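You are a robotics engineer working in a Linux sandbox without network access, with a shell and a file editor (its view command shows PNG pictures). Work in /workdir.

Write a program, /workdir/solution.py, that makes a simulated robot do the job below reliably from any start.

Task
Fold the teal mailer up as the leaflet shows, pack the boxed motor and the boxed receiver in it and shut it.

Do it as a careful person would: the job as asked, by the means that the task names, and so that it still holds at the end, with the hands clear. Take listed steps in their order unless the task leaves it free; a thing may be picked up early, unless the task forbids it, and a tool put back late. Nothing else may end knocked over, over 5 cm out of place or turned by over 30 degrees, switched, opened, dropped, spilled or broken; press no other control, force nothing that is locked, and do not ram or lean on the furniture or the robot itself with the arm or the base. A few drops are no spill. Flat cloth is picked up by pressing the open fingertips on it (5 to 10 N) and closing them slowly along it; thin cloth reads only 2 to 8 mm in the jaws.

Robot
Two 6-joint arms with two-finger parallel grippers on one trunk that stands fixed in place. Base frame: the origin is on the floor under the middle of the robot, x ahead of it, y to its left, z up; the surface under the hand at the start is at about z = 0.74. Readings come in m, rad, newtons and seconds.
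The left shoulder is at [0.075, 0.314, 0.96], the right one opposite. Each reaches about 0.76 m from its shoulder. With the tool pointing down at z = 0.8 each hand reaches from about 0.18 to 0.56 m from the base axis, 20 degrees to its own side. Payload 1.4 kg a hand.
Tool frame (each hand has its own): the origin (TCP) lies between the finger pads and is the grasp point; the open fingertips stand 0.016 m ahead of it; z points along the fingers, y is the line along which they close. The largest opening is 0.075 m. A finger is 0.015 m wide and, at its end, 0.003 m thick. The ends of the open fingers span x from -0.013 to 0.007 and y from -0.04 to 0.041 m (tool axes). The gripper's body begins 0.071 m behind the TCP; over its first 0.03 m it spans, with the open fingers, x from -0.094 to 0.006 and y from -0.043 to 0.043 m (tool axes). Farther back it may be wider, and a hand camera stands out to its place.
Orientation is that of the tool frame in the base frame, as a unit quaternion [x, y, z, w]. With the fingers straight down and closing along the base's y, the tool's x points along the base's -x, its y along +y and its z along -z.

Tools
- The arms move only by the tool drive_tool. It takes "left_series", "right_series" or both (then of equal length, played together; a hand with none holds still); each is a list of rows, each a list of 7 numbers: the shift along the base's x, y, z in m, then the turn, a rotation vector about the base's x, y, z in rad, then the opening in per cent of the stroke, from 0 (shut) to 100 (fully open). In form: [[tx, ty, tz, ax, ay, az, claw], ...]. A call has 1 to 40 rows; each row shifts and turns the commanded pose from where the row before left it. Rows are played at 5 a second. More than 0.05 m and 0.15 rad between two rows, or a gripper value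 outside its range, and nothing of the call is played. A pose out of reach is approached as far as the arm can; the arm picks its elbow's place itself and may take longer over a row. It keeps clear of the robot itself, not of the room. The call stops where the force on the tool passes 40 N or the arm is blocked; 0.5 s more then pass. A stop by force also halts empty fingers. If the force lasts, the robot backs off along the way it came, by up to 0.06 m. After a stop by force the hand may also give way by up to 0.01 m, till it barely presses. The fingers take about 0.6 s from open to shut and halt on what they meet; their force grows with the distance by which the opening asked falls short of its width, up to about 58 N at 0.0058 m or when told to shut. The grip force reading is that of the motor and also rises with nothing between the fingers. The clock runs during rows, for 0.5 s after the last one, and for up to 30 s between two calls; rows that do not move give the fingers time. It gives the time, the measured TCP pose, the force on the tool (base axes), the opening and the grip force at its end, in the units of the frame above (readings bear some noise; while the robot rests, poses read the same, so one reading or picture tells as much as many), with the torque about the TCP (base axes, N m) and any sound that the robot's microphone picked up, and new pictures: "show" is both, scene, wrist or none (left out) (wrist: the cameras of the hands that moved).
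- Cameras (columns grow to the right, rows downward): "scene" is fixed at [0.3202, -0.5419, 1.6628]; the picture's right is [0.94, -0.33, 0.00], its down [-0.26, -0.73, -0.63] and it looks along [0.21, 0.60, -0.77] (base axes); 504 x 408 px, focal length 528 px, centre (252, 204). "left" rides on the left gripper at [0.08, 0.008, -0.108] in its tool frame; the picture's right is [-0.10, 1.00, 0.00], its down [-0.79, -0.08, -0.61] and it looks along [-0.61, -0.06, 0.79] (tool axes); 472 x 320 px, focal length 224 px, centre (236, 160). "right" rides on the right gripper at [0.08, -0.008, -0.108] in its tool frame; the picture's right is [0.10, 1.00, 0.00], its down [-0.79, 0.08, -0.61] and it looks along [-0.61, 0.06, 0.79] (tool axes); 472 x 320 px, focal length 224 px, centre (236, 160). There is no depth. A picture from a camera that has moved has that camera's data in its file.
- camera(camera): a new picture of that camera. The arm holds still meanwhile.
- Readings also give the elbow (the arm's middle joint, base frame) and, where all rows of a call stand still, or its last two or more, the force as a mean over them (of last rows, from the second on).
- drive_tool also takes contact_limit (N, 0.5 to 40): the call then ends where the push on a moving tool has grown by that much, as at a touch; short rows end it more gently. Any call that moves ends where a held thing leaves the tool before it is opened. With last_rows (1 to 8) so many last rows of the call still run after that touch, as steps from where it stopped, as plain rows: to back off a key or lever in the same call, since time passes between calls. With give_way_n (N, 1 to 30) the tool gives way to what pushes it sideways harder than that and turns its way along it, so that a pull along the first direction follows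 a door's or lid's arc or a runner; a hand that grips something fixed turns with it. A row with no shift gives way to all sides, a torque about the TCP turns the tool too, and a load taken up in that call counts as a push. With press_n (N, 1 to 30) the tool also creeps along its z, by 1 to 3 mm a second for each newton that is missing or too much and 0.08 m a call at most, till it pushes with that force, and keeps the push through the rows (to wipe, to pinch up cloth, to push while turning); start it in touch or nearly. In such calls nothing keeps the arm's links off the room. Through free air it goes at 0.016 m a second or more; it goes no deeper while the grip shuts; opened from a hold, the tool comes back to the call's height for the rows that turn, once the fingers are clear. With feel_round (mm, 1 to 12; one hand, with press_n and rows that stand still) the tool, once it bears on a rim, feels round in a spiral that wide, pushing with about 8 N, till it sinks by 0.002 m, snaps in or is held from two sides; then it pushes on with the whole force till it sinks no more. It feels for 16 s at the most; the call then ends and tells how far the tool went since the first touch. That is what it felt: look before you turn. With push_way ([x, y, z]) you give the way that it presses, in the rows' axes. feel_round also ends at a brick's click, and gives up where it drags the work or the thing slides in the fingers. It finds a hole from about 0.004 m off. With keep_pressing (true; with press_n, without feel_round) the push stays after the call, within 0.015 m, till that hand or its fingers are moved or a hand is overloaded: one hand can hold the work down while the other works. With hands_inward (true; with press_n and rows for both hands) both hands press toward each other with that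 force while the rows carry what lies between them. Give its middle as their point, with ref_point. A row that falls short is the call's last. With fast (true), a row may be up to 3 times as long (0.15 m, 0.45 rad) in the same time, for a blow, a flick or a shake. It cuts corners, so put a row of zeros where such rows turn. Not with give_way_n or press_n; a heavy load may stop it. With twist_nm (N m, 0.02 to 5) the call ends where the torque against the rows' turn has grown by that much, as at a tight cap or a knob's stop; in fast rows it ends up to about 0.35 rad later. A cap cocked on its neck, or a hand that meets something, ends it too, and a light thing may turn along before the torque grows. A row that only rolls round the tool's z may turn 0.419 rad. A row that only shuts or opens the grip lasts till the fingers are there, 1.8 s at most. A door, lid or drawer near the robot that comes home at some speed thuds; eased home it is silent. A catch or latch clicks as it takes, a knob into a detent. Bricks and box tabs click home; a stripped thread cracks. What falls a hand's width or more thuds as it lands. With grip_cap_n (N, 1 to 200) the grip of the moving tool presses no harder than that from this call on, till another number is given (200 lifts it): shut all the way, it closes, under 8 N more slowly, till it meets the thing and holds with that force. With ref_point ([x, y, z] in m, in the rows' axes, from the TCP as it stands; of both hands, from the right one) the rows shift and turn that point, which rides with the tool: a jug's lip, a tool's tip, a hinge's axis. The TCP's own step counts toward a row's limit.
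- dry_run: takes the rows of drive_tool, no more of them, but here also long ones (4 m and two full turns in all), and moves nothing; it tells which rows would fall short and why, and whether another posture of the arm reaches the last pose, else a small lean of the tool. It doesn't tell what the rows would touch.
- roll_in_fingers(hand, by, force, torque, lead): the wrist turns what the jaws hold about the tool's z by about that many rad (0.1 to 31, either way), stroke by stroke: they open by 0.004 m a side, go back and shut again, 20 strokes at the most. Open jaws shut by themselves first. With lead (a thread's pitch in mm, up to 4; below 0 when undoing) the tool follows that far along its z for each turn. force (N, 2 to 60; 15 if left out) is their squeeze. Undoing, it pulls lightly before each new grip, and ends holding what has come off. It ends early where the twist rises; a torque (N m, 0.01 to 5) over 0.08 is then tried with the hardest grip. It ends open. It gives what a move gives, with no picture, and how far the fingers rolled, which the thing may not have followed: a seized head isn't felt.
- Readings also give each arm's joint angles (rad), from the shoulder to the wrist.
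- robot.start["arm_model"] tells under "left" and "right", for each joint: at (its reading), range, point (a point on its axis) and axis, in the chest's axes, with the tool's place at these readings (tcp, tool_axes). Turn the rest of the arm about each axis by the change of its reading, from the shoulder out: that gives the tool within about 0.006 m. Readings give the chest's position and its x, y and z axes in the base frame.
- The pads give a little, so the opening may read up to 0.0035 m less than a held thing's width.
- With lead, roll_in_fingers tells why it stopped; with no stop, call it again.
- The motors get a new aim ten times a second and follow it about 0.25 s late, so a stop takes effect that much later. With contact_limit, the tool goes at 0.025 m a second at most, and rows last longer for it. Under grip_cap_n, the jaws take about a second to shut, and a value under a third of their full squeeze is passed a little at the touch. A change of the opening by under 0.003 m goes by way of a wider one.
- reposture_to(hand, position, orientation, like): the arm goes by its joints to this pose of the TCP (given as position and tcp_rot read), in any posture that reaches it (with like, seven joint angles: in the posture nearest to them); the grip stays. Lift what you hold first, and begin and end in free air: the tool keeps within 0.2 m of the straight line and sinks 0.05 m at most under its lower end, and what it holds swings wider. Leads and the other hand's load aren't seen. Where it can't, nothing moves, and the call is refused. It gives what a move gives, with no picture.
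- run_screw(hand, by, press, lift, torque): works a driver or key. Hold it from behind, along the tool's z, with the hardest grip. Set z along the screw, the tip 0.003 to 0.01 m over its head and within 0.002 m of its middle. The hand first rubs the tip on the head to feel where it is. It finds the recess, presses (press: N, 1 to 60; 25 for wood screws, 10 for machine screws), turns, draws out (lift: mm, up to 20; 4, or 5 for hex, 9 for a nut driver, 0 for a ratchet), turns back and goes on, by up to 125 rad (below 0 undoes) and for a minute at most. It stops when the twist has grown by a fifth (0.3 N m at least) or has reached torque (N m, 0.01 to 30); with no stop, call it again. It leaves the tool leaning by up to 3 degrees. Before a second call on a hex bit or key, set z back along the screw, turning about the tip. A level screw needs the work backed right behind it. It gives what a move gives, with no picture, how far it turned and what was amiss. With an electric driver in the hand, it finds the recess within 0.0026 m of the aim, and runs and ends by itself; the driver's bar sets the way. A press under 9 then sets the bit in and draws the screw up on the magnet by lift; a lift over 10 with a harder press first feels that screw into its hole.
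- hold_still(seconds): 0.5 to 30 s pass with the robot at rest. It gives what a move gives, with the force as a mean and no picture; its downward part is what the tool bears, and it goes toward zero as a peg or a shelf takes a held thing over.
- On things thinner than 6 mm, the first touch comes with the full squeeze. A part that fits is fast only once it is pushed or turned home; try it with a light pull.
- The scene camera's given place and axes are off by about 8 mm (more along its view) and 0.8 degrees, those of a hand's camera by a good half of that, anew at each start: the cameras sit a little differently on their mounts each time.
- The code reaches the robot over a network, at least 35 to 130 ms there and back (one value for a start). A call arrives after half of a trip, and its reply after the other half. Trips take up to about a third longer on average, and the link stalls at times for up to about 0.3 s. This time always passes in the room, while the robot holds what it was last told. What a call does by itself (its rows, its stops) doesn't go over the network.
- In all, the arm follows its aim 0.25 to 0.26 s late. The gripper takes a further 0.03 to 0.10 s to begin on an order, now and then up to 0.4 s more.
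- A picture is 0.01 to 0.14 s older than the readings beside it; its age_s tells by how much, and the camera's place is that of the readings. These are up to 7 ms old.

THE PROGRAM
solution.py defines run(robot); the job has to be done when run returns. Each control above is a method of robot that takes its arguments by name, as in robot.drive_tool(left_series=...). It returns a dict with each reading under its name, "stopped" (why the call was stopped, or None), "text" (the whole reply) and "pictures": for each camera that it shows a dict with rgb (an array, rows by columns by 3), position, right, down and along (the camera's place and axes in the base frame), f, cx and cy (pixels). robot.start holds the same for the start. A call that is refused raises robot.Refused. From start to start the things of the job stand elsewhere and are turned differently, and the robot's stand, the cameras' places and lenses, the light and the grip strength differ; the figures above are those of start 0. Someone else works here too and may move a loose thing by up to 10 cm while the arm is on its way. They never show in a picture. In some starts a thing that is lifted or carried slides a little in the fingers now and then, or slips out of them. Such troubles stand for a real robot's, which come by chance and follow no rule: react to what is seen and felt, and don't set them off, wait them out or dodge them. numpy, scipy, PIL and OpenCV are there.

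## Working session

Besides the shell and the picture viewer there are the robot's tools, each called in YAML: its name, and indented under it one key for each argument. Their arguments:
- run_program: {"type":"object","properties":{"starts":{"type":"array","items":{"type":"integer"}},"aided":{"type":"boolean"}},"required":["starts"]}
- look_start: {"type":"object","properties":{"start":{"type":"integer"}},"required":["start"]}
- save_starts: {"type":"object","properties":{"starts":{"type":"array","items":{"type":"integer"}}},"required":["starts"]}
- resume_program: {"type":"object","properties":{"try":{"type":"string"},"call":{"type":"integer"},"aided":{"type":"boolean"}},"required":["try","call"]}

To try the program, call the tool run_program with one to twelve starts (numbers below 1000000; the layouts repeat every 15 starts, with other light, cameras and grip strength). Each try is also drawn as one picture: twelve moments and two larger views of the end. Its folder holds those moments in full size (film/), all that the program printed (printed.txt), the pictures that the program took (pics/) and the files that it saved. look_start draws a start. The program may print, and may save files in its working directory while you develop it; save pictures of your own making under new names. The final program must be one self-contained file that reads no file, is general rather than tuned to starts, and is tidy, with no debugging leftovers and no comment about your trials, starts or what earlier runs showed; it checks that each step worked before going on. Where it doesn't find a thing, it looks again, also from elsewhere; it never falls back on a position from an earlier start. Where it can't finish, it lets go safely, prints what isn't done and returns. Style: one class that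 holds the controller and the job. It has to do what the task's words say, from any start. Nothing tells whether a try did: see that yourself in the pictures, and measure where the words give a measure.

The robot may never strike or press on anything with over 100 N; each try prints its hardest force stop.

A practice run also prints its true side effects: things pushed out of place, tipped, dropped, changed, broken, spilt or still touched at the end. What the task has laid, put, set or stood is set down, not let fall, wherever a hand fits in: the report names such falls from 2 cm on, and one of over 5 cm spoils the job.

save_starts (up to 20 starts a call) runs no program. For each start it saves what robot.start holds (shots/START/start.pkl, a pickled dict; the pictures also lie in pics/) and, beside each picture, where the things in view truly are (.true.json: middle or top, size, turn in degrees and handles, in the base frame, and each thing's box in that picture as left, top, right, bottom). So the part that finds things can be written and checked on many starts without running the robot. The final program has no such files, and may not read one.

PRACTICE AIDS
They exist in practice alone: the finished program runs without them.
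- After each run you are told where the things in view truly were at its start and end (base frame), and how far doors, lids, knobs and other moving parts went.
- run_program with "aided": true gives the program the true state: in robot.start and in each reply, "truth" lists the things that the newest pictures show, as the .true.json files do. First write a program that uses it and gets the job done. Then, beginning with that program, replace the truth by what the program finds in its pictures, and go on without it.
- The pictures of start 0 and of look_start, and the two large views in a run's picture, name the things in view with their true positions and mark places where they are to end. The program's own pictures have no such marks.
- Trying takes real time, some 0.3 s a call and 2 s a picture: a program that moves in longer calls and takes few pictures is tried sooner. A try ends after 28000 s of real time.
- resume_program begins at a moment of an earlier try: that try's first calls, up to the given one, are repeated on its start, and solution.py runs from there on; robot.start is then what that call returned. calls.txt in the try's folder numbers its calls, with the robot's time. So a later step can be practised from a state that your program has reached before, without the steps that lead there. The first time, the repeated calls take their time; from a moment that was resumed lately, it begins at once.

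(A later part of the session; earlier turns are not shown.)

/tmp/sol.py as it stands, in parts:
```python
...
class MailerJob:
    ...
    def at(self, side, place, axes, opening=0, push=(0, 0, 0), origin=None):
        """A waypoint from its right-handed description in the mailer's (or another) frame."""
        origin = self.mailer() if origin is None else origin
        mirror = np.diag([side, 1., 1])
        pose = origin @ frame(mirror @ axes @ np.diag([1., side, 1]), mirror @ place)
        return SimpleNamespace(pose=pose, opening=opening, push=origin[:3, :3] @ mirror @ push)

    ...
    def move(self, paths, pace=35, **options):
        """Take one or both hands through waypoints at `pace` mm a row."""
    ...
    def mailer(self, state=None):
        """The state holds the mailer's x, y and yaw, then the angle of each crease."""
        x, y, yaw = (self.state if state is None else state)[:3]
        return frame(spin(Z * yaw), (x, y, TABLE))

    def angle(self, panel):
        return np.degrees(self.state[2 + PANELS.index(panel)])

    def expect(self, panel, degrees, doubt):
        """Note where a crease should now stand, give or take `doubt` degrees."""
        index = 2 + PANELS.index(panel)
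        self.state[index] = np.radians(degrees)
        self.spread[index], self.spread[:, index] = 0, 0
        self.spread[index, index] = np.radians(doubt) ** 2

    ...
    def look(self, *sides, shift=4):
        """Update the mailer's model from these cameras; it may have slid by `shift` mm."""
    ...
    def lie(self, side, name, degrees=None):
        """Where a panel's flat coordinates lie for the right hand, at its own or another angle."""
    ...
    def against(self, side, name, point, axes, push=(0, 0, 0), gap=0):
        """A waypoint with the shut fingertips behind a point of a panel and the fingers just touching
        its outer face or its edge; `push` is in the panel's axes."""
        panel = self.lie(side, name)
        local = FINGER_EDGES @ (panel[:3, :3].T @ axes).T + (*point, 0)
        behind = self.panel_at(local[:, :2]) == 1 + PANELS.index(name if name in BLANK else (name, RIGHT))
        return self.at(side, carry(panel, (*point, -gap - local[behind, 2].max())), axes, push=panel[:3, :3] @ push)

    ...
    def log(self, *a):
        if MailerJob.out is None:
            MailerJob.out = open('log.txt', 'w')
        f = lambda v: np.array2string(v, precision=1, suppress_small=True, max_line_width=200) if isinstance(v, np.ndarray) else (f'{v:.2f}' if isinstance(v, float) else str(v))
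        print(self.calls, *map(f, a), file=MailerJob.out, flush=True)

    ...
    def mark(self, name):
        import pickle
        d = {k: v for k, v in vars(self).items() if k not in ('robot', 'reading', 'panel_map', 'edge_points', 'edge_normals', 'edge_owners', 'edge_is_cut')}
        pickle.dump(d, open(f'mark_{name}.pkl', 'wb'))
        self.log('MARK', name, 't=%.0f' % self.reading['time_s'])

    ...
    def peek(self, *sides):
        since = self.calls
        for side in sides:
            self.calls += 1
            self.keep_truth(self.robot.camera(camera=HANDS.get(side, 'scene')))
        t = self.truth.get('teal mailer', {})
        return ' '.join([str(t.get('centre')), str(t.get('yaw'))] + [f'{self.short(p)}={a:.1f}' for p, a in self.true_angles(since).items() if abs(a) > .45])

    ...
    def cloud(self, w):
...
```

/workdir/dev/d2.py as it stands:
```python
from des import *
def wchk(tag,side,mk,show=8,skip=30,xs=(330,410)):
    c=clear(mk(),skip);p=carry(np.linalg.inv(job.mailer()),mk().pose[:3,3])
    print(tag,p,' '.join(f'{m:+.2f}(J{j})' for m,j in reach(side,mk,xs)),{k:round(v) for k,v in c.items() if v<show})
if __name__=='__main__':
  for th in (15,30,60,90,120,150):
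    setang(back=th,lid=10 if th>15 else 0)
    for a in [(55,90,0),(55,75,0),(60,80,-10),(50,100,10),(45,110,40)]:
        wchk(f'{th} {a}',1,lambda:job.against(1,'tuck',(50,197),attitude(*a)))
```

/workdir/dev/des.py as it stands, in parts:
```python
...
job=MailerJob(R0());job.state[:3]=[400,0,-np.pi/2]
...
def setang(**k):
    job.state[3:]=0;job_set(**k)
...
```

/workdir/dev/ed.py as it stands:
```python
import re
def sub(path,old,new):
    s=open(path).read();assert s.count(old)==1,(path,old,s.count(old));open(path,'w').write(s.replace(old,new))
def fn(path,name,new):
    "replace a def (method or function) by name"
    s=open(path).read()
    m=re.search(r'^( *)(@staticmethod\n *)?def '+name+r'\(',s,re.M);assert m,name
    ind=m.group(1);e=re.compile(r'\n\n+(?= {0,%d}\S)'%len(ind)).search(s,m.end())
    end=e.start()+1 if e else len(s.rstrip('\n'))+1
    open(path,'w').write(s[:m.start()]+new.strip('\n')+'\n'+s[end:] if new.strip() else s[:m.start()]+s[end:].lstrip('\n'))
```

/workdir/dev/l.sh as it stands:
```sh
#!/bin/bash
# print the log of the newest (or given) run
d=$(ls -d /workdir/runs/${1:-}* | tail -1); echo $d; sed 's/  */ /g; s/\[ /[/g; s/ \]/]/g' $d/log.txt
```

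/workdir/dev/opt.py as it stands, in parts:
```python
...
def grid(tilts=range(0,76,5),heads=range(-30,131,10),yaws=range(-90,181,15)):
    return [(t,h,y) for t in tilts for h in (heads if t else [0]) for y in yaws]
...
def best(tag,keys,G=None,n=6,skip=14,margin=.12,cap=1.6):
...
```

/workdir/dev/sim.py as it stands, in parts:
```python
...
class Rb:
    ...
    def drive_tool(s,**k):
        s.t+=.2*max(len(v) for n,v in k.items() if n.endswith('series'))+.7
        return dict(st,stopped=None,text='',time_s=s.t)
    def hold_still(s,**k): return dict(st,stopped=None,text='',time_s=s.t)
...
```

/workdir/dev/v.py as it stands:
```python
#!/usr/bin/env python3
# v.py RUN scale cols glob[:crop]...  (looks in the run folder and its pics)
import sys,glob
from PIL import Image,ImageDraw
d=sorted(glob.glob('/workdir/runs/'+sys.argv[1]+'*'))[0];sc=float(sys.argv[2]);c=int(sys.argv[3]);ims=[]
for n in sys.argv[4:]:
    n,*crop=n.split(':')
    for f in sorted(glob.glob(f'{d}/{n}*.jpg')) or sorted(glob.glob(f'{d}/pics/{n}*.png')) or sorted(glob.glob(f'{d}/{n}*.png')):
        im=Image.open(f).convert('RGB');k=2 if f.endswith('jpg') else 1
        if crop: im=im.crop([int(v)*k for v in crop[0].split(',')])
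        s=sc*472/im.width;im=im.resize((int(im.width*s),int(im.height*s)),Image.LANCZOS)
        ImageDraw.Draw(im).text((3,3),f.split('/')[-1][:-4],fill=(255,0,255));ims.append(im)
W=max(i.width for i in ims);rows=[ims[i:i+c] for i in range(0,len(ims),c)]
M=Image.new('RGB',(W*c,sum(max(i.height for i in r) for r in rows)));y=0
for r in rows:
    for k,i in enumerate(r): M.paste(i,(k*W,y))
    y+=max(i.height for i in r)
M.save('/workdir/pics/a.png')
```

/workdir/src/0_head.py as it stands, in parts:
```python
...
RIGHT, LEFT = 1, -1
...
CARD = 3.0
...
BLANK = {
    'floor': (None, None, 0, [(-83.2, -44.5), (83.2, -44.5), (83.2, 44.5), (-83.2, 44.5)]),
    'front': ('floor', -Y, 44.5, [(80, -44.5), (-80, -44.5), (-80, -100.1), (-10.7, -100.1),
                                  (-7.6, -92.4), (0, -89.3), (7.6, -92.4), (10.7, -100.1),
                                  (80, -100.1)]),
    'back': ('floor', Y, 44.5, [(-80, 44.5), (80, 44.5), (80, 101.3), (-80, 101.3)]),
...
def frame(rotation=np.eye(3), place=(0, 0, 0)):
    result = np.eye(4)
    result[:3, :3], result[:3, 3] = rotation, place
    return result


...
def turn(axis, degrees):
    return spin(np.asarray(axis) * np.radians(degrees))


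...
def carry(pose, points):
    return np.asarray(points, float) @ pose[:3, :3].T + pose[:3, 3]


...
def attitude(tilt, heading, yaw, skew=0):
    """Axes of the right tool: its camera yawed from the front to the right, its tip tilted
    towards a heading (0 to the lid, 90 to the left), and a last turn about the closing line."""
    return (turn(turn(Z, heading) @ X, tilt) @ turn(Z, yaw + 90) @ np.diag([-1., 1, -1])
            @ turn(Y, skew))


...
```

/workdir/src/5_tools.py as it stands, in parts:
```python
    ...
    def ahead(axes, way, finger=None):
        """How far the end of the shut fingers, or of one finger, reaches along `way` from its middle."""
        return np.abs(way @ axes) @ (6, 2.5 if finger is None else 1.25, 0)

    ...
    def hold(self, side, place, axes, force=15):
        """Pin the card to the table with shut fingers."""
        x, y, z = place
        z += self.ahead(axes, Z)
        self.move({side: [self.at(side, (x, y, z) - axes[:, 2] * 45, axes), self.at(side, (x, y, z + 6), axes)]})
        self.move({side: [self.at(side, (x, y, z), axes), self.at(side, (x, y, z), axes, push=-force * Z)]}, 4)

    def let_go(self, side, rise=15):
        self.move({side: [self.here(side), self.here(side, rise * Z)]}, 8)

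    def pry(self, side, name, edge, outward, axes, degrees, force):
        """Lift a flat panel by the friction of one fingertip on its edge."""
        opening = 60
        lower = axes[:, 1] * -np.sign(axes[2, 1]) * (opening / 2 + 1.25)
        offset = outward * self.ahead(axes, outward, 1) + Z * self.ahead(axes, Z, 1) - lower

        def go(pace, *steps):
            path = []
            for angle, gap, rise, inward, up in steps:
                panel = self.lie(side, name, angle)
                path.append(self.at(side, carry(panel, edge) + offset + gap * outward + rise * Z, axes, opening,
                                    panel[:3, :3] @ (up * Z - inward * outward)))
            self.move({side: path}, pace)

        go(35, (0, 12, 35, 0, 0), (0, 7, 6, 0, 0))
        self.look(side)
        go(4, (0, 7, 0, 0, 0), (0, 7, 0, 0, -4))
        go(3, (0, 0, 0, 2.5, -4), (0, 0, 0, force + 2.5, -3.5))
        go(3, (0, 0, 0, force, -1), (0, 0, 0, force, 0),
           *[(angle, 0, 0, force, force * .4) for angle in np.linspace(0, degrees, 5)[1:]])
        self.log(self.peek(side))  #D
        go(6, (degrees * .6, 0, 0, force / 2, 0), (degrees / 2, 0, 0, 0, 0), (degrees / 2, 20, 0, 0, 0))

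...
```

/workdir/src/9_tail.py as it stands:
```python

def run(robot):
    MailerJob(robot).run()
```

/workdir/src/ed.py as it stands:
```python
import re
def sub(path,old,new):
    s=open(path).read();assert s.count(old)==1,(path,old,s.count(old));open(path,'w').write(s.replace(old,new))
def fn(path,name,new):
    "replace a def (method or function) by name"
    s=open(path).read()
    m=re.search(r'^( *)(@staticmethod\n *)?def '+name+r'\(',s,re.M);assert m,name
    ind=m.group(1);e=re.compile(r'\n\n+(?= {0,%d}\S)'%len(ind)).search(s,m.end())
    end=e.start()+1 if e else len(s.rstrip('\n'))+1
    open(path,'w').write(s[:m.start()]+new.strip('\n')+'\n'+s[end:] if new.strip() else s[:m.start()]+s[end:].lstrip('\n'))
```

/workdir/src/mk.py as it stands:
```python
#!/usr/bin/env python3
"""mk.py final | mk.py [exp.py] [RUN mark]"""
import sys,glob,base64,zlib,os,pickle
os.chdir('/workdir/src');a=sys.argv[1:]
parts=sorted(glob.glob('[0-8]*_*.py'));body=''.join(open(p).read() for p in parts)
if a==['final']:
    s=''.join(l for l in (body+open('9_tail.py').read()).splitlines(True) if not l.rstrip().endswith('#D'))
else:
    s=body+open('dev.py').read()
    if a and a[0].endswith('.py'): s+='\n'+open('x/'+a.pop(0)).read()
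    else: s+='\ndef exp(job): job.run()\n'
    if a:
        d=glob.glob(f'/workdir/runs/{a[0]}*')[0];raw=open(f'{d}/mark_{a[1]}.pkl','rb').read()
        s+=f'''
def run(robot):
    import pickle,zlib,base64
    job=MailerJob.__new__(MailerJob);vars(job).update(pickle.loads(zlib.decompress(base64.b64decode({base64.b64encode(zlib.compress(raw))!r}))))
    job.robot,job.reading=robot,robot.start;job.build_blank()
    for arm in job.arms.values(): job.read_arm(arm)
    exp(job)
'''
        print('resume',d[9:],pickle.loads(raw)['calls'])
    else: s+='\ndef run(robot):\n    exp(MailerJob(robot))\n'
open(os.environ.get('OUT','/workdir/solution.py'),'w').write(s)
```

resume_program:
  try: "031_start3"
  call: 80
  aided: true

```text
start 3: the program ran to its end; ended at 151 s after 27 calls; force stops 0; side effects: none; picture: runs/033_start3/film.png
truly, at the start (base frame, m): teal mailer middle [0.452, -0.034, 0.741], turned -96.0 degrees; boxed motor middle [0.39, 0.242, 0.75], turned 45.0 degrees; teal mailer inside top [0.456, -0.034, 0.743], turned -96.0 degrees; boxed receiver middle [0.404, -0.3, 0.748], turned 23.0 degrees; teal mailer right front ear middle [0.371, -0.125, 0.741], turned to -0.0 degrees (shut 90.0, open 0.0); teal mailer right inner wall middle [0.434, -0.208, 0.741], turned to -0.0 degrees (shut 90.0, open 0.0); teal mailer right wall top middle [0.437, -0.177, 0.741], turned to -0.0 degrees (shut 90.0, open 0.0); teal mailer right outer wall middle [0.441, -0.145, 0.741], turned to -0.0 degrees (shut 90.0, open 0.0); teal mailer left front ear middle [0.39, 0.072, 0.741], turned to -0.0 degrees (shut 90.0, open 0.0); teal mailer front wall middle [0.379, -0.026, 0.741], turned to 0.0 degrees (shut 90.0, open 0.0); teal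 mailer right back ear middle [0.513, -0.139, 0.741], turned to 0.0 degrees (shut 90.0, open 0.0); teal mailer left outer wall middle [0.462, 0.078, 0.741], turned to -0.0 degrees (shut 90.0, open 0.0); teal mailer left wall top middle [0.466, 0.11, 0.741], turned to -0.0 degrees (shut 90.0, open 0.0); teal mailer left inner wall middle [0.469, 0.14, 0.741], turned to -0.0 degrees (shut 90.0, open 0.0); teal mailer back wall middle [0.524, -0.041, 0.741], turned to -0.0 degrees (shut 90.0, open 0.0); teal mailer right lid wing middle [0.586, -0.14, 0.741], turned to 0.0 degrees (shut 90.0, open 0.0)
truly, at the end (base frame, m): teal mailer middle [0.394, -0.006, 0.741], turned -102.0 degrees; boxed motor middle [0.39, 0.242, 0.75], turned 45.0 degrees; teal mailer inside top [0.398, -0.007, 0.743], turned -102.0 degrees; boxed receiver middle [0.404, -0.3, 0.748], turned 23.0 degrees; teal mailer left inner wall middle [0.429, 0.165, 0.742], turned to -0.0 degrees (shut 90.0, open 0.0); teal mailer left wall top middle [0.423, 0.135, 0.742], turned to -0.0 degrees (shut 90.0, open 0.0); teal mailer lid middle [0.454, -0.018, 0.833], turned to 43.1 degrees (shut 90.0, open 0.0); teal mailer left outer wall middle [0.417, 0.104, 0.742], turned to 0.4 degrees (shut 90.0, open 0.0); teal mailer tuck flap middle [0.436, -0.015, 0.899], turned to 1.0 degrees (shut 90.0, open 0.0); teal mailer left front ear middle [0.344, 0.105, 0.742], turned to 1.2 degrees (shut 90.0, open 0.0); teal mailer right lid wing middle [0.435, -0.109, 0.833], turned to 0.1 degrees (shut 90.0, open 0.0); teal mailer left lid wing middle [0.479, 0.069, 0.834], turned to -20.3 degrees (shut 90.0, open 0.0); teal mailer left back ear middle [0.471, 0.079, 0.764], turned to -4.8 degrees (shut 90.0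, open 0.0); teal mailer back wall middle [0.451, -0.018, 0.767], turned to 61.5 degrees (shut 90.0, open 0.0); teal mailer right back ear middle [0.425, -0.113, 0.768], turned to 17.0 degrees (shut 90.0, open 0.0); teal mailer front wall middle [0.323, 0.009, 0.742], turned to 1.1 degrees (shut 90.0, open 0.0)
truly, parts that move: teal mailer right front ear turns from 90 (shut) to 0 (open) degrees: -0 at the start, -0 to 0.7 on the way, 0.7 at the end; teal mailer right inner wall turns from 90 (shut) to 0 (open) degrees: -0 at the start, -0 to -0 on the way, -0 at the end; teal mailer right wall top turns from 90 (shut) to 0 (open) degrees: -0 at the start, -0 to -0 on the way, -0 at the end; teal mailer right outer wall turns from 90 (shut) to 0 (open) degrees: -0 at the start, -4 to -0 on the way, -4 at the end; teal mailer left front ear turns from 90 (shut) to 0 (open) degrees: -0 at the start, -0 to 2.2 on the way, 1.2 at the end; teal mailer front wall turns from 90 (shut) to 0 (open) degrees: 0 at the start, 0 to 1.9 on the way, 1.1 at the end; teal mailer right back ear turns from 90 (shut) to 0 (open) degrees: 0 at the start, 0 to 21 on the way, 17 at the end; teal mailer left outer wall turns from 90 (shut) to 0 (open) degrees: -0 at the start, -0 to 2.7 on the way, 0.4 at the end
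```

```bash
/workdir/dev/l.sh
```

```text
/workdir/runs/033_start3
81 l [-25.1 12.8 30.2] e [4.1 -0.9 -4.7] F [0. -1.1 1.] w0
82 l [55.5 -20.1 11.9] e [0.5 -0.1 1.] F [-0.4 -0.1 -0.5] w0
83 l [58.2 -20.5 -0.4] e [3.2 -0.5 -5.3] F [-0.3 0.1 -16.8] w0
84 r [83.8 197.7 27.4] e [-0.2 0.4 1.6] F [0.1 -0.2 -0.2] w0
85 r [53.3 199.6 14.9] e [-0.7 -0.7 1.1] F [-0.1 0.4 0.] w0
86 [0.41, 0.001, 0.741] -89.0 back=14.5 Rbe=21.0
87 r [54.6 176.4 66.3] e [0.6 -6. -8.5] F [-0.5 0.1 1.5] w0
88 (20, 30) [0.41, 0.002, 0.741] -89.0 back=29.1 lid=4.7 Rbe=21.0
89 r [56.6 141.1 107.2] e [2.6 -3.3 -13.1] F [-0.1 -1.2 1.7] w0
90 (40, 50) [0.411, 0.002, 0.742] -88.0 back=46.2 lid=8.7 Rbe=21.0
91 r [54.3 66.6 143.2] e [8.7 5.5 -10.9] F [-2. -2. 0.7] w0
92 (60, 70, 80) [0.408, 0.001, 0.745] -90.0 back=73.5 lid=13.2 Rbe=21.0 Lfe=2.2 Lbe=-10.6 Lw=-16.5 Lo=2.7
93 r [41.5 -12.9 139.] e [1.5 4.7 -3.] F [0.1 -1.9 -0.2] w0
94 (90, 100, 110) [0.398, -0.002, 0.742] -97.0 back=99.6 lid=13.3 Rbe=20.7 Lfe=1.2 Lbe=-13.7 Lw=-13.3 Lo=0.5
95 r [39.6 -53.1 112.9] e [-0.4 9.3 1.3] F [-0.1 -2.3 -1.8] w0
96 (120, 130) [0.398, -0.002, 0.742] -98.0 back=103.1 lid=39.8 Rbe=19.8 Lfe=1.2 Lbe=-16.4 Lw=-26.5 Lo=0.8
97 r [38.9 -68.9 89.4] e [-1.1 11.3 -1.5] F [0.5 -2.3 -1.3] w0
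98 (140,) [0.398, -0.002, 0.742] -98.0 back=102.7 lid=58.4 Lfe=1.2 Lbe=-15.7 Lw=-34.6 Lo=0.8
99 r [37.1 -78.9 69.4] e [-2.9 15. 2.] F [-0.2 -2.2 -2.4] w0
100 (150,) [0.398, -0.002, 0.742] -98.0 back=102.7 lid=72.2 tuck=1.0 Lfe=1.2 Lbe=-15.5 Lw=-43.6 Lo=0.8
100 MARK b150 t=139
101 l [55.7 -24.7 12.] e [0.7 -4.7 -2.9] F [0.5 0.2 0.4] w0
102 l [171.8 -20.2 60.1] e [1.8 -0.2 0.1] F [-1.3 0.4 -1.] w0
103 [0.394, -0.009, 0.744] -101.0 front=1.8 back=104.5 lid=70.9 tuck=1.0 Rfe=0.7 Rbe=17.4 Ro=-2.1 Lw=-20.3 Lo=0.8
104 r [40.7 -103.7 40.] e [0.7 -0.4 -2.] F [0.3 0.3 -0.8] w0
105 [0.394, -0.009, 0.745] -101.0 front=1.8 lid=80.8 tuck=1.0 Rfe=0.7 Rbe=17.1 Ro=-4.0 Lfe=1.2 Lw=-20.3 Lo=0.9
106 r [39.1 132.5 133.4] e [-0.9 -2.6 1.6] F [0.5 0.1 0.5] w0
107 [0.394, -0.006, 0.741] -102.0 front=1.1 back=61.5 lid=43.1 tuck=1.0 Rbe=17.0 Lfe=1.2 Lbe=-4.8 Lw=-20.3
```

```bash
cd /workdir/src; cat > x/a.py <<'EOF'
def exp(j):
    R,L=RIGHT,LEFT
    j.verbose=False
    def wp(th,force,gap=0,x=40):
        a=[np.interp(th,(15,60,90,120,150),c) for c in zip((55,70,0),(55,85,0),(52,95,0),(50,100,15),(45,110,40))]
        j.expect('back',th,5);j.expect('lid',force*7,3)
        return j.against(R,'tuck',(x,198),attitude(*a),force*Z+(0,-.3*force,0),gap)
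    j.log('held',j.peek(0))
    for t in (0,1,3):
        for k in range(t): j.robot.hold_still(seconds=30);j.calls+=1
        j.log('held',t,j.peek(0))
        j.move({R:[wp(th,1.5) for th in (140,130,110,90)]+[wp(80,0,10),wp(70,0,20)]},15);j.log('free',j.peek(0))
        j.robot.hold_still(seconds=10);j.calls+=1;j.log('free10',j.peek(0))
        j.move({R:[wp(th,1.5) for th in (90,110,130,140,150)]},15)
EOF
./mk.py a.py 033 b150;/workdir/dev/sim.py
```

```text
resume runs/033_start3 100
ok t=29
```

resume_program:
  try: "033_start3"
  call: 100
  aided: true

```text
start 3: the program ran to its end; ended at 322 s after 23 calls; force stops 0; side effects: mb box is still touched; mb box flap is still touched; mb box left dust is still touched; mb box left back ear is still touched; picture: runs/034_start3/film.png
truly, at the start (base frame, m): teal mailer middle [0.452, -0.034, 0.741], turned -96.0 degrees; boxed motor middle [0.39, 0.242, 0.75], turned 45.0 degrees; teal mailer inside top [0.456, -0.034, 0.743], turned -96.0 degrees; boxed receiver middle [0.404, -0.3, 0.748], turned 23.0 degrees; teal mailer right front ear middle [0.371, -0.125, 0.741], turned to -0.0 degrees (shut 90.0, open 0.0); teal mailer right inner wall middle [0.434, -0.208, 0.741], turned to -0.0 degrees (shut 90.0, open 0.0); teal mailer right wall top middle [0.437, -0.177, 0.741], turned to -0.0 degrees (shut 90.0, open 0.0); teal mailer right outer wall middle [0.441, -0.145, 0.741], turned to -0.0 degrees (shut 90.0, open 0.0); teal mailer left front ear middle [0.39, 0.072, 0.741], turned to -0.0 degrees (shut 90.0, open 0.0); teal mailer front wall middle [0.379, -0.026, 0.741], turned to 0.0 degrees (shut 90.0, open 0.0); teal mailer right back ear middle [0.513, -0.139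, 0.741], turned to 0.0 degrees (shut 90.0, open 0.0); teal mailer left outer wall middle [0.462, 0.078, 0.741], turned to -0.0 degrees (shut 90.0, open 0.0); teal mailer left wall top middle [0.466, 0.11, 0.741], turned to -0.0 degrees (shut 90.0, open 0.0); teal mailer left inner wall middle [0.469, 0.14, 0.741], turned to -0.0 degrees (shut 90.0, open 0.0); teal mailer back wall middle [0.524, -0.041, 0.741], turned to -0.0 degrees (shut 90.0, open 0.0); teal mailer right lid wing middle [0.586, -0.14, 0.741], turned to 0.0 degrees (shut 90.0, open 0.0)
truly, at the end (base frame, m): teal mailer middle [0.397, -0.003, 0.741], turned -98.0 degrees; boxed motor middle [0.39, 0.242, 0.75], turned 45.0 degrees; teal mailer inside top [0.401, -0.003, 0.743], turned -98.0 degrees; boxed receiver middle [0.404, -0.3, 0.748], turned 23.0 degrees; teal mailer left outer wall middle [0.413, 0.108, 0.742], turned to 0.7 degrees (shut 90.0, open 0.0); teal mailer left front ear middle [0.34, 0.105, 0.742], turned to 0.9 degrees (shut 90.0, open 0.0); teal mailer tuck flap middle [0.322, 0.008, 0.804], turned to 2.1 degrees (shut 90.0, open 0.0); teal mailer right lid wing middle [0.376, -0.093, 0.8], turned to 0.1 degrees (shut 90.0, open 0.0); teal mailer lid middle [0.389, -0.002, 0.8], turned to 75.9 degrees (shut 90.0, open 0.0); teal mailer right front ear middle [0.313, -0.091, 0.742], turned to 0.0 degrees (shut 90.0, open 0.0); teal mailer front wall middle [0.325, 0.007, 0.742], turned to 0.1 degrees (shut 90.0, open 0.0); teal mailer back wall middle [0.436, -0.008, 0.77], turned to 100.4 degrees (shut 90.0, open 0.0); teal mailer left inner wall middle [0.421, 0.17, 0.742], turned to -0.0 degrees (shut 90.0, open 0.0); teal mailer right outer wall middle [0.382, -0.114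, 0.741], turned to -0.0 degrees (shut 90.0, open 0.0); teal mailer right back ear middle [0.418, -0.105, 0.767], turned to 16.1 degrees (shut 90.0, open 0.0); teal mailer right wall top middle [0.377, -0.145, 0.742], turned to 1.0 degrees (shut 90.0, open 0.0)
truly, parts that move: teal mailer right front ear turns from 90 (shut) to 0 (open) degrees: -0 at the start, -0 to -0 on the way, 0 at the end; teal mailer right inner wall turns from 90 (shut) to 0 (open) degrees: -0 at the start, -0 to -0 on the way, -0 at the end; teal mailer right wall top turns from 90 (shut) to 0 (open) degrees: -0 at the start, -0 to 1.8 on the way, 1 at the end; teal mailer right outer wall turns from 90 (shut) to 0 (open) degrees: -0 at the start, -1.9 to 0.2 on the way, -0 at the end; teal mailer left front ear turns from 90 (shut) to 0 (open) degrees: -0 at the start, -0 to 2.7 on the way, 0.9 at the end; teal mailer front wall turns from 90 (shut) to 0 (open) degrees: 0 at the start, 0 to 0.1 on the way, 0.1 at the end; teal mailer right back ear turns from 90 (shut) to 0 (open) degrees: 0 at the start, 0 to 21 on the way, 16.1 at the end; teal mailer left outer wall turns from 90 (shut) to 0 (open) degrees: -0 at the start, -0 to 3.2 on the way, 0.7 at the end
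```

```bash
/workdir/dev/l.sh
```

```text
/workdir/runs/034_start3
101 held [0.398, -0.002, 0.742] -97.0 back=103.9 lid=70.8 tuck=0.9 Rbe=18.2 Ro=-1.9 Rt=1.8 Lfe=1.1 Lo=0.9
102 held 0 [0.398, -0.002, 0.742] -97.0 back=103.9 lid=70.8 tuck=0.9 Rbe=18.2 Ro=-1.9 Rt=1.8 Lfe=1.1 Lo=0.9
104 free [0.398, -0.002, 0.742] -97.0 back=102.6 lid=65.1 tuck=0.9 Rbe=16.8 Ro=-1.0 Rt=1.5 Lfe=1.1 Lo=0.9
106 free10 [0.398, -0.002, 0.741] -97.0 back=78.7 lid=38.7 tuck=0.8 Rbe=16.1 Rt=1.3 Lfe=1.1 Lo=0.9
109 held 1 [0.398, -0.002, 0.741] -97.0 back=101.3 lid=74.8 tuck=2.6 Rbe=14.2 Rt=1.2 Lfe=1.0 Lo=0.8
111 free [0.398, -0.002, 0.741] -97.0 back=101.2 lid=67.9 tuck=1.3 Rbe=14.1 Rt=1.2 Lfe=1.0 Lo=0.8
113 free10 [0.398, -0.002, 0.741] -98.0 back=73.2 lid=45.2 tuck=1.2 Rbe=16.2 Lfe=1.0 Lw=-22.0 Lo=0.8
118 held 3 [0.397, -0.003, 0.741] -98.0 back=101.8 lid=75.9 tuck=2.6 Rbe=13.4 Rt=1.1 Lfe=0.9 Lo=0.7
120 free [0.397, -0.003, 0.741] -98.0 back=58.6 lid=44.1 tuck=1.5 Rbe=16.2 Lfe=0.9 Lw=-24.2 Lo=0.7
122 free10 [0.397, -0.003, 0.741] -98.0 back=58.6 lid=44.1 tuck=1.5 Rbe=16.2 Lfe=0.9 Lw=-24.2 Lo=0.7
```

```bash
cd /workdir/dev; cat > o2.py <<'EOF'
from opt import *
# holder (as right hand) while the other hand pries the front edge
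ang=dict(back=58,be=10)
for hx,hy,px in [(-30,15,35),(-20,0,35),(-35,0,40)]:
    ks=[dict(ang=dict(ang,front=f),place=np.array([hx,hy,5.]),ignore=['floor'],other=(-1,np.array(p,float),attitude(*a),o)) for f,p,a,o in
      [(0,(px,-72,5),(8,0,90,-18),60),(45,(px,-54,45),(8,0,90,-18),60),(42,(px,-75,30),(48,0,90,-18),10)]]
    best(f'hold {hx},{hy} pry {px}',ks,G=grid(range(20,56,5),range(40,141,10),range(-45,121,15)))
EOF
time python3 o2.py
cat > d3.py <<'EOF'
from d2 import *
for f in (42,70,90,110,125):
    setang(back=58,front=f)
    for sk in (-18,-30):
        P=job.lie(1,'front');wchk(f'{f} {sk}',1,lambda:job.at(1,carry(P,(35,-84,1.5)),P[:3,:3]@attitude(90,0,90,sk),0),xs=(330,370,410))
EOF
python3 d3.py
```

```text
hold -30,15 pry 35 
hold -20,0 pry 35 
hold -35,0 pry 40 
42 -18 [ 35.  -73.9  27.9] +0.09(J3) +0.12(J3) +0.17(J3) {}
42 -30 [ 35.  -73.9  27.9] -0.11(J3) -0.06(J3) +0.02(J3) {}
70 -18 [ 35.  -58.   38.6] +0.31(J3) +0.41(J3) +0.52(J3) {}
70 -30 [ 35.  -58.   38.6] +0.12(J3) +0.23(J3) +0.35(J3) {}
90 -18 [ 35.  -44.5  41. ] +0.61(J3) +0.75(J3) +0.91(J3) {}
90 -30 [ 35.  -44.5  41. ] +0.42(J3) +0.57(J3) +0.74(J3) {}
110 -18 [ 35.  -31.   38.6] +0.72(J4) +0.60(J4) +0.46(J4) {}
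110 -30 [ 35.  -31.   38.6] +0.80(J3) +0.81(J4) +0.67(J4) {}
125 -18 [ 35.  -21.8  33.9] +0.35(J4) +0.18(J4) -0.12(J4) {}
125 -30 [ 35.  -21.8  33.9] +0.57(J4) +0.40(J4) +0.20(J4) {}
real	0m18.873s
user	0m16.498s
sys	0m2.266s
```

```bash
cd /workdir/dev; cat >> d2.py <<'EOF'
def gap(a,b):
    return cKDTree(carry(a.pose,cloud(a.opening))).query(carry(b.pose,cloud(b.opening)))[0].min()
EOF
cat > d3.py <<'EOF'
from d2 import *
px=30
ps=[(0,(px,-86,5),(14,0,90,-10),30),(45,(px,-69,45),(14,0,90,-10),30),(42,(px,-75,30),(48,0,90,-5),10),(80,(px,-52,40),(10,0,90,-5),10)]
for hp in [(-30,15,5),(-20,20,5)]:
  for a in [(15,90,90),(15,110,90),(20,130,90),(20,130,75),(20,130,105),(10,180,90)]:
    setang(back=58,be=10)
    h=lambda:job.at(-1,np.array(hp,float),attitude(*a))
    wchk(f'{a} '+' '.join('%.0f'%gap(h(),job.at(1,np.array(p,float),attitude(*b),o)) for _,p,b,o in ps),-1,h,15)
for f,p,b,o in ps:
    setang(back=58,front=f);wchk('pry',1,lambda:job.at(1,np.array(p,float),attitude(*b),o))
EOF
python3 d3.py
```

```text
(15, 90, 90) 25 8 53 0 [30. 15.  5.] +0.99(J4) +0.77(J4) {}
(15, 110, 90) 32 16 61 2 [30. 15.  5.] +0.86(J4) +0.60(J4) {'lid': 15}
(20, 130, 90) 44 28 73 10 [30. 15.  5.] +0.71(J4) +0.35(J4) {'back': 13, 'lid': 3, 'Rw': 11}
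(20, 130, 75) 44 31 74 15 [30. 15.  5.] +0.68(J4) +0.26(J4) {'back': 8, 'lid': -1, 'Rbe': 10, 'Rw': -1}
(20, 130, 105) 33 15 66 1 [30. 15.  5.] +0.74(J4) +0.42(J4) {'lid': 4, 'Lw': 8}
(10, 180, 90) 39 24 70 8 [30. 15.  5.] +0.40(J4) -0.19(J0) {'lid': 9, 'Rbe': 14, 'Rw': 9}
(15, 90, 90) 30 13 59 2 [20. 20.  5.] +1.00(J4) +0.78(J4) {}
(15, 110, 90) 38 21 67 1 [20. 20.  5.] +0.86(J4) +0.60(J4) {'lid': 11}
(20, 130, 90) 50 32 79 15 [20. 20.  5.] +0.71(J4) +0.35(J4) {'back': 11, 'lid': -1, 'Rw': 8}
(20, 130, 75) 50 36 79 19 [20. 20.  5.] +0.68(J4) +0.28(J4) {'back': 5, 'lid': -1, 'Rbe': 14, 'Rw': -1}
(20, 130, 105) 36 17 70 1 [20. 20.  5.] +0.74(J4) +0.42(J4) {'back': 11, 'lid': 0, 'Lw': 4}
(10, 180, 90) 44 29 74 12 [20. 20.  5.] +0.42(J4) -0.16(J0) {'lid': 5, 'Rbe': 12, 'Rw': 5}
pry [ 30. -86.   5.] +0.45(J3) +0.64(J3) {}
pry [ 30. -69.  45.] +0.52(J3) +0.73(J3) {}
pry [ 30. -75.  30.] +0.37(J3) +0.42(J3) {}
pry [ 30. -52.  40.] +0.69(J3) +0.94(J3) {}
```

```bash
cd /workdir/src; cat > /tmp/e.py <<'EOF'
import sys; sys.path.insert(0,'/workdir/src')
from ed import *
fn('5_tools.py','sweep','''    def note(self, side, name, degrees, doubt=8):
        self.expect(name if name in BLANK else (name, side), degrees, doubt)

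    def pinch(self, side, name, degrees, point, axes, opening=0, back=0):
        """A waypoint with the fingers about a panel that stands at this angle; `axes` are given for the flat panel."""
        panel = self.lie(side, name, degrees)
        return self.at(side, carry(panel, (*point, CARD / 2) - back * axes[:, 2]), panel[:3, :3] @ axes, opening)

    def scoop(self, side, name, point, depth, axes):
        """Slip a finger under a panel that stands a little open, and grip it `depth` inside its edge."""
        opening, grip = 24, self.lie(side, name, 42)
        edge = (*point, 0) - depth * axes[:, 2]
        tool = grip[:3, :3] @ axes

        def under(degrees, back=0, rise=0):
            tip = carry(self.lie(side, name, degrees), edge) + depth * tool[:, 2] - back * axes[:, 2]
            tip[2] = max(tip[2], 1 + self.ahead(tool, Z, 1)) + rise
            return self.at(side, tip + grip[:3, 2] * opening / 2, tool, opening)

        rest = self.angle(name if name in BLANK else (name, side))
        self.move({side: [under(rest, depth + 22, 40), under(rest, depth + 10, 3)]})
        self.move({side: [under(rest, depth + 4), under(rest), under((rest + 42) / 2)]}, 4)
        self.log('scoop', self.peek(side))  #D
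        self.move({side: [self.pinch(side, name, 42, point, axes, opening) for opening in (12, 0, 0)]}, 4)
        self.note(side, name, 42)
''')
sub('5_tools.py','axes, degrees, force):','axes, degrees, force, opening=60):')
sub('5_tools.py','        opening = 60\n','')
EOF
python3 /tmp/e.py
cat > x/a.py <<'EOF'
def exp(j):
    R,L=RIGHT,LEFT
    def wp(th,force,gap=0,x=54):
        a=[np.interp(th,(15,60,90,120),c) for c in zip((55,70,0),(55,85,0),(52,95,0),(50,100,15))]
        j.expect('back',th,5);j.expect('lid',force*7,3)
        return j.against(R,'tuck',(x,198),attitude(*a),force*Z+(0,-.3*force,0),gap)
    p=wp(j.angle('back'),0,5)
    M=j.mailer()[:3,:3]
    def sh(p,v): return SimpleNamespace(pose=frame(place=M@v)@p.pose,push=p.push,opening=p.opening)
    j.move({R:[sh(p,(80,-40,60)),sh(p,(30,-3,12))]})
    j.move({R:[p]},6)
    j.move({R:[wp(th,1.5,x=np.interp(th,(50,100),(54,40))) for th in range(20,111,10)]},10);j.log(j.peek(R))
    j.move({R:[wp(th,f,g,40) for th,f,g in [(100,1.2,0),(85,.8,0),(70,.4,0),(58,0,5),(50,0,10)]]},15)
    j.move({R:[sh(wp(50,0,10,40),(110,0,20)),j.at(R,(150,-60,130),attitude(20,50,40))]})
    j.expect('back',55,10)
    j.let_go(L,40)
    j.move({L:[j.at(L,(30,-20,90),attitude(15,100,90))]})
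    j.look(R,L)
    j.hold(L,(-30,15,3),attitude(15,100,90),18)
    j.mark('back')
    j.pry(R,'front',(30,-100.1,0),-Y,attitude(14,0,90,-10),45,7,30)
    j.expect('front',18,8)
    j.look(R)
    j.mark('fpried')
    A=attitude(90,0,90,-5)
    j.scoop(R,'front',(30,-84),16,A)
    j.let_go(L,20);j.move({L:[j.at(L,(120,0,120),attitude(25,80,20))]})
    j.log(j.peek(L))
    for th in (70,90,105,118):
        j.move({R:[j.pinch(R,'front',t,(30,-84),turn(Z,np.interp(t,(42,118),(0,0)))@A) for t in (th-10,th)]},6);j.log(th,j.peek(L))
    j.move({R:[j.pinch(R,'front',t,(30,-84),A) for t in (100,80,62)]},10)
    j.move({R:[j.pinch(R,'front',62,(30,-84),A,30),j.pinch(R,'front',62,(30,-84),A,30),j.pinch(R,'front',62,(30,-84),A,30,50)]},10)
    j.expect('front',60,8)
    j.look(R,L)
    j.mark('walls')
EOF
./mk.py a.py 031 lifted;/workdir/dev/sim.py
```

```text
resume runs/031_start3 80
UNREACH right [150.         181.80347989 106.49525022] [-0.02028193  1.34554822  0.41917693  1.13845138  0.55694735  0.05024661] 5.215055020125437
Traceback (most recent call last):
  File "/workdir/solution.py", line 988, in run
    exp(job)
    ~~~^^^^^
  File "/workdir/solution.py", line 960, in exp
    j.move({R:[sh(wp(50,0,10,40),(110,0,20)),j.at(R,(150,-60,130),attitude(20,50,40))]})
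    ~~~~~~^^^^^^^^^^^^^^^^^^^^^^^^^^^^^^^^^^^^^^^^^^^^^^^^^^^^^^^^^^^^^^^^^^^^^^^^^^^^^^
  File "/workdir/solution.py", line 279, in move
    plans = {side: self.plan(self.arms[side], path, pace) for side, path in paths.items()}
                   ~~~~~~~~~^^^^^^^^^^^^^^^^^^^^^^^^^^^^^
  File "/workdir/solution.py", line 267, in plan
    joints = self.joints_for(arm, pose, after.wanted)
  File "/workdir/solution.py", line 233, in joints_for
    raise Failed(f'the {arm.name} hand cannot reach its place')
<run_path>.Failed: the right hand cannot reach its place
```

```bash
cd /workdir/src; python3 - <<'EOF'
from ed import *
sub('x/a.py',"(70,.4,0),(58,0,5),(50,0,10)]","(70,.4,0),(60,0,0)]")
sub('x/a.py',"sh(wp(50,0,10,40),(110,0,20)),","sh(wp(60,0,0,40),(45,0,35)),j.at(R,(150,50,200),attitude(40,80,10)),")
EOF
./mk.py a.py 031 lifted;/workdir/dev/sim.py
```

```text
resume runs/031_start3 80
93 GAP 14
UNREACH right [ 30.         -25.95587327  36.37642992] [ 0.61939375  1.31310278  0.55813735  1.59052358  1.15488806 -1.02927313] 0.0002346512658424239
Traceback (most recent call last):
  File "/workdir/solution.py", line 988, in run
    exp(job)
    ~~~^^^^^
  File "/workdir/solution.py", line 976, in exp
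    j.move({R:[j.pinch(R,'front',t,(30,-84),turn(Z,np.interp(t,(42,118),(0,0)))@A) for t in (th-10,th)]},6);j.log(th,j.peek(L))
    ~~~~~~^^^^^^^^^^^^^^^^^^^^^^^^^^^^^^^^^^^^^^^^^^^^^^^^^^^^^^^^^^^^^^^^^^^^^^^^^^^^^^^^^^^^^^^^^^^^^^^^^
  File "/workdir/solution.py", line 279, in move
    plans = {side: self.plan(self.arms[side], path, pace) for side, path in paths.items()}
                   ~~~~~~~~~^^^^^^^^^^^^^^^^^^^^^^^^^^^^^
  File "/workdir/solution.py", line 267, in plan
    joints = self.joints_for(arm, pose, after.wanted)
  File "/workdir/solution.py", line 233, in joints_for
    raise Failed(f'the {arm.name} hand cannot reach its place')
<run_path>.Failed: the right hand cannot reach its place
```

resume_program:
  try: "031_start3"
  call: 80
  aided: true

```text
start 3: the program crashed; ended at 129 s after 7 calls; force stops 0; side effects: mb box is still touched; picture: runs/035_start3/film.png
truly, at the start (base frame, m): teal mailer middle [0.452, -0.034, 0.741], turned -96.0 degrees; boxed motor middle [0.39, 0.242, 0.75], turned 45.0 degrees; teal mailer inside top [0.456, -0.034, 0.743], turned -96.0 degrees; boxed receiver middle [0.404, -0.3, 0.748], turned 23.0 degrees; teal mailer right front ear middle [0.371, -0.125, 0.741], turned to -0.0 degrees (shut 90.0, open 0.0); teal mailer right inner wall middle [0.434, -0.208, 0.741], turned to -0.0 degrees (shut 90.0, open 0.0); teal mailer right wall top middle [0.437, -0.177, 0.741], turned to -0.0 degrees (shut 90.0, open 0.0); teal mailer right outer wall middle [0.441, -0.145, 0.741], turned to -0.0 degrees (shut 90.0, open 0.0); teal mailer left front ear middle [0.39, 0.072, 0.741], turned to -0.0 degrees (shut 90.0, open 0.0); teal mailer front wall middle [0.379, -0.026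, 0.741], turned to 0.0 degrees (shut 90.0, open 0.0); teal mailer right back ear middle [0.513, -0.139, 0.741], turned to 0.0 degrees (shut 90.0, open 0.0); teal mailer left outer wall middle [0.462, 0.078, 0.741], turned to -0.0 degrees (shut 90.0, open 0.0); teal mailer left wall top middle [0.466, 0.11, 0.741], turned to -0.0 degrees (shut 90.0, open 0.0); teal mailer left inner wall middle [0.469, 0.14, 0.741], turned to -0.0 degrees (shut 90.0, open 0.0); teal mailer back wall middle [0.524, -0.041, 0.741], turned to -0.0 degrees (shut 90.0, open 0.0); teal mailer right lid wing middle [0.586, -0.14, 0.741], turned to 0.0 degrees (shut 90.0, open 0.0)
truly, at the end (base frame, m): teal mailer middle [0.41, 0.002, 0.741], turned -89.0 degrees; boxed motor middle [0.39, 0.242, 0.75], turned 45.0 degrees; teal mailer inside top [0.414, 0.002, 0.743], turned -89.0 degrees; boxed receiver middle [0.404, -0.3, 0.748], turned 23.0 degrees; teal mailer back wall middle [0.473, 0.003, 0.763], turned to 48.8 degrees (shut 90.0, open 0.0); teal mailer front wall middle [0.337, 0.001, 0.742], turned to 0.1 degrees (shut 90.0, open 0.0); teal mailer right outer wall middle [0.412, -0.11, 0.742], turned to 0.0 degrees (shut 90.0, open 0.0); teal mailer right back ear middle [0.469, -0.095, 0.766], turned to 20.3 degrees (shut 90.0, open 0.0); teal mailer right front ear middle [0.34, -0.098, 0.742], turned to 0.0 degrees (shut 90.0, open 0.0); teal mailer right wall top middle [0.412, -0.142, 0.742], turned to 0.4 degrees (shut 90.0, open 0.0); teal mailer lid middle [0.515, 0.004, 0.821], turned to 8.4 degrees (shut 90.0, open 0.0); teal mailer right lid wing middle [0.516, -0.089, 0.82], turned to 0.1 degrees (shut 90.0, open 0.0); teal mailer left outer wall middle [0.408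, 0.114, 0.742], turned to 0.1 degrees (shut 90.0, open 0.0); teal mailer left back ear middle [0.47, 0.102, 0.762], turned to 0.1 degrees (shut 90.0, open 0.0); teal mailer right inner wall middle [0.413, -0.173, 0.742], turned to -0.0 degrees (shut 90.0, open 0.0); teal mailer left front ear middle [0.337, 0.1, 0.742], turned to 0.0 degrees (shut 90.0, open 0.0)
truly, parts that move: teal mailer right front ear turns from 90 (shut) to 0 (open) degrees: -0 at the start, -0 to -0 on the way, 0 at the end; teal mailer right inner wall turns from 90 (shut) to 0 (open) degrees: -0 at the start, -0 to -0 on the way, -0 at the end; teal mailer right wall top turns from 90 (shut) to 0 (open) degrees: -0 at the start, -0 to 0.4 on the way, 0.4 at the end; teal mailer right outer wall turns from 90 (shut) to 0 (open) degrees: -0 at the start, -0.1 to -0 on the way, 0 at the end; teal mailer left front ear turns from 90 (shut) to 0 (open) degrees: -0 at the start, -0 to -0 on the way, 0 at the end; teal mailer front wall turns from 90 (shut) to 0 (open) degrees: 0 at the start, 0 to 0.1 on the way, 0.1 at the end; teal mailer right back ear turns from 90 (shut) to 0 (open) degrees: 0 at the start, 0 to 21 on the way, 20.3 at the end; teal mailer left outer wall turns from 90 (shut) to 0 (open) degrees: -0 at the start, -0 to 0.1 on the way, 0.1 at the end
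Traceback (most recent call last):
  File "solution.py", line 988, in run
    exp(job)
    ~~~^^^^^
  File "solution.py", line 962, in exp
    j.let_go(L,40)
    ~~~~~~~~^^^^^^
  File "solution.py", line 801, in let_go
    self.move({side: [self.here(side), self.here(side, rise * Z)]}, 8)
    ~~~~~~~~~^^^^^^^^^^^^^^^^^^^^^^^^^^^^^^^^^^^^^^^^^^^^^^^^^^^^^^^^^
  File "solution.py", line 296, in move
    raise Failed('an arm was stopped on its way')
<run_path>.Failed: an arm was stopped on its way
```

```bash
/workdir/dev/l.sh
```

```text
/workdir/runs/035_start3
81 r [82.1 200.4 27.5] e [-1.9 3.2 1.7] F [0.6 -0.5 0.2] w0
82 r [51.9 201. 16.3] e [-2.1 0.7 2.5] F [0.5 -0.2 0.1] w0
83 r [38.8 -12.8 140.] e [-1.2 4.8 -2.] F [0.8 -1.9 -0.7] w0
84 [0.41, 0.002, 0.741] -89.0 back=98.9 lid=24.3 Rbe=20.5
85 r [39.3 149.8 121.3] e [-0.7 3.3 1.5] F [0.4 -0.7 -0.2] w0
86 r [150.3 -59.2 130.7] e [0.3 0.8 0.7] F [-0.3 0.3 -1.2] w0
87 l [-28.9 13.7 5.2] e [0.3 0. -39.6] F [3. -5.7 2.] w0 left hand out of reach, approached as far as the arm can: row 6 (row 6: the arm would meet
```

```bash
cd /workdir/runs/035_start3; tail -3 calls.txt | cut -c1-400; cat printed.txt | tail -5; cd /workdir; grep -rh "would meet" runs/*/log.txt runs/*/printed.txt runs/*/calls.txt | cut -c1-300 | head; python3 dev/v.py 035 1.2 2 'film/11' 'film/12' ; ls runs/035_start3/film
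```

```text
85 124.2 s drive_tool
86 127.6 s drive_tool
87 129.4 s drive_tool
    self.move({side: [self.here(side), self.here(side, rise * Z)]}, 8)
    ~~~~~~~~~^^^^^^^^^^^^^^^^^^^^^^^^^^^^^^^^^^^^^^^^^^^^^^^^^^^^^^^^^
  File "solution.py", line 296, in move
    raise Failed('an arm was stopped on its way')
<run_path>.Failed: an arm was stopped on its way
DRY a right hand would fall short: row 22, 23, 24, 25, 26 (row 22: the arm would meet the robot's body; short by 0.02 m and 0.0 rad; no clear posture reaches the last pose from here; it does with the tool turned by [-0.175, 0.192, 0.0] rad about the base axes) ['stopped', 'text', 'right hand would f
DRY a right hand would fall short: row 1, 2, 3, 4, 5 (row 1: the arm would meet the robot's body; short by 0.02 m and 0.0 rad; no clear posture reaches the last pose from here; it does with the tool turned by [-0.175, 0.192, 0.0] rad about the base axes) ['stopped', 'text', 'right hand would fall sh
    ["right hand out of reach, approached as far as the arm can: row 1 (row 1: the arm would meet the robot's body; short by 0.008 m and 0.0 rad)"]
right hand out of reach, approached as far as the arm can: row 1 (row 1: the arm would meet the robot's body; short by 0.008 m and 0.0 rad)
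87   l [-28.9  13.7   5.2] e [  0.3   0.  -39.6] F [ 3.  -5.7  2. ] w0 left hand out of reach, approached as far as the arm can: row 6 (row 6: the arm would meet
00_109s.png
01_109s.png
02_121s.png
03_121s.png
04_121s.png
05_121s.png
06_128s.png
07_128s.png
08_128s.png
09_128s.png
10_129s.png
11_129s.png
```

View /workdir/runs/035_start3/film.png

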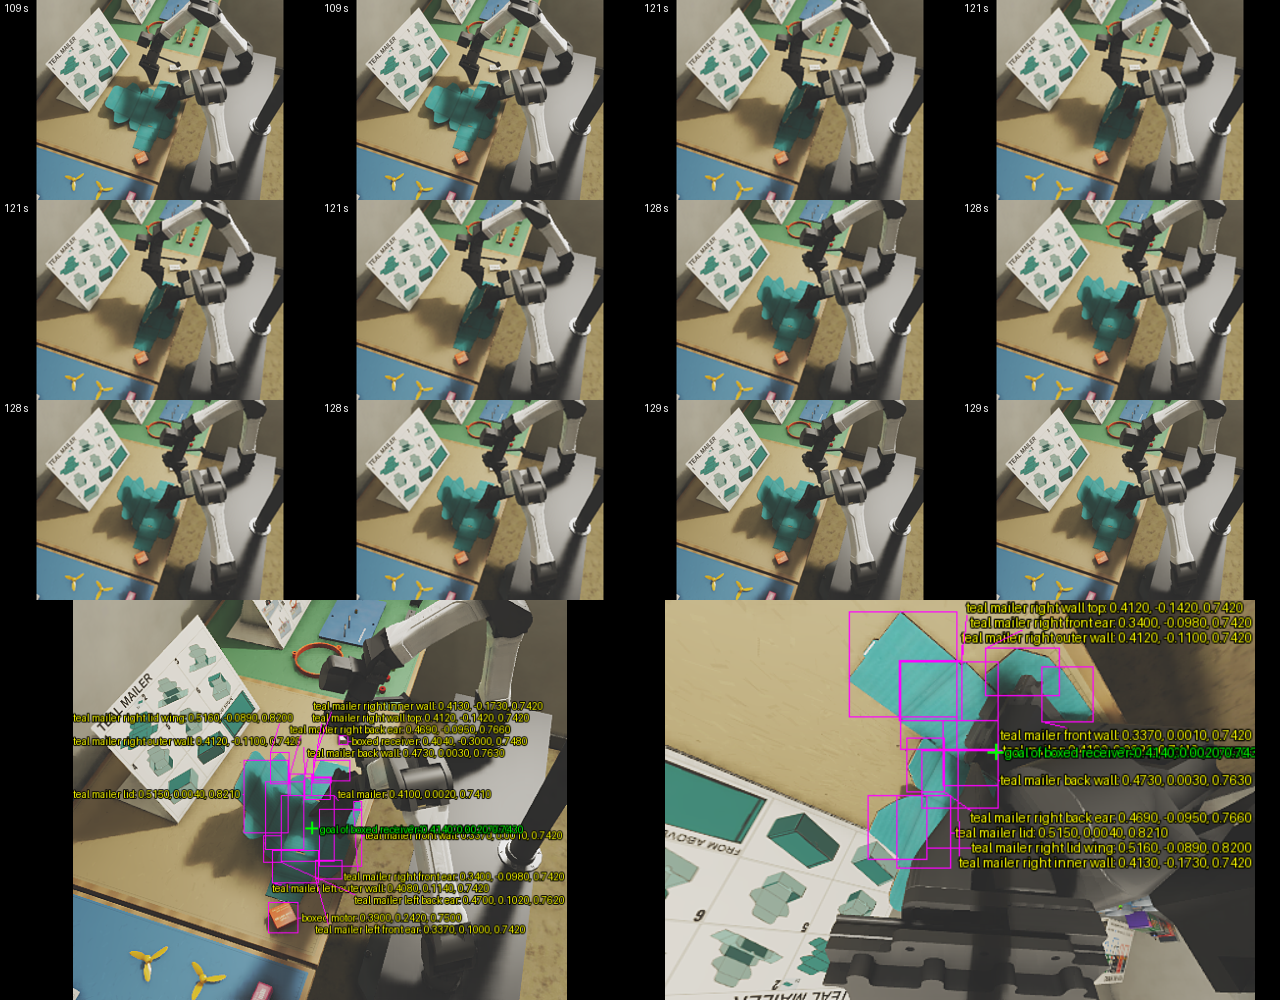

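```bash
cd /workdir/src; sed -i 's/l\[:90\]/l[:260].replace("out of reach, approached as far as the arm can","OOR")/' dev.py
cat > /workdir/solution.py <<'EOF'
def run(robot):
    out=open('log.txt','w')
    def d(tag,**k):
        r=robot.dry_run(**k);print(tag,r['text'][:330],file=out,flush=True)
    print(robot.start['text'],file=out)
    d('up',left_series=[[0,0,.01,0,0,0,0]]*6)
    d('up+fwd',left_series=[[.01,0,.01,0,0,0,0]]*6)
    d('up+left',left_series=[[0,.01,.01,0,0,0,0]]*6)
    d('back',left_series=[[-.01,0,.01,0,0,0,0]]*6)
    robot.drive_tool(right_series=[[0,-.04,0,0,0,0,0]]*4)
    d('up',left_series=[[0,0,.01,0,0,0,0]]*6)
    d('back',left_series=[[-.01,0,.01,0,0,0,0]]*16)
EOF
```

```text
(no output)
```

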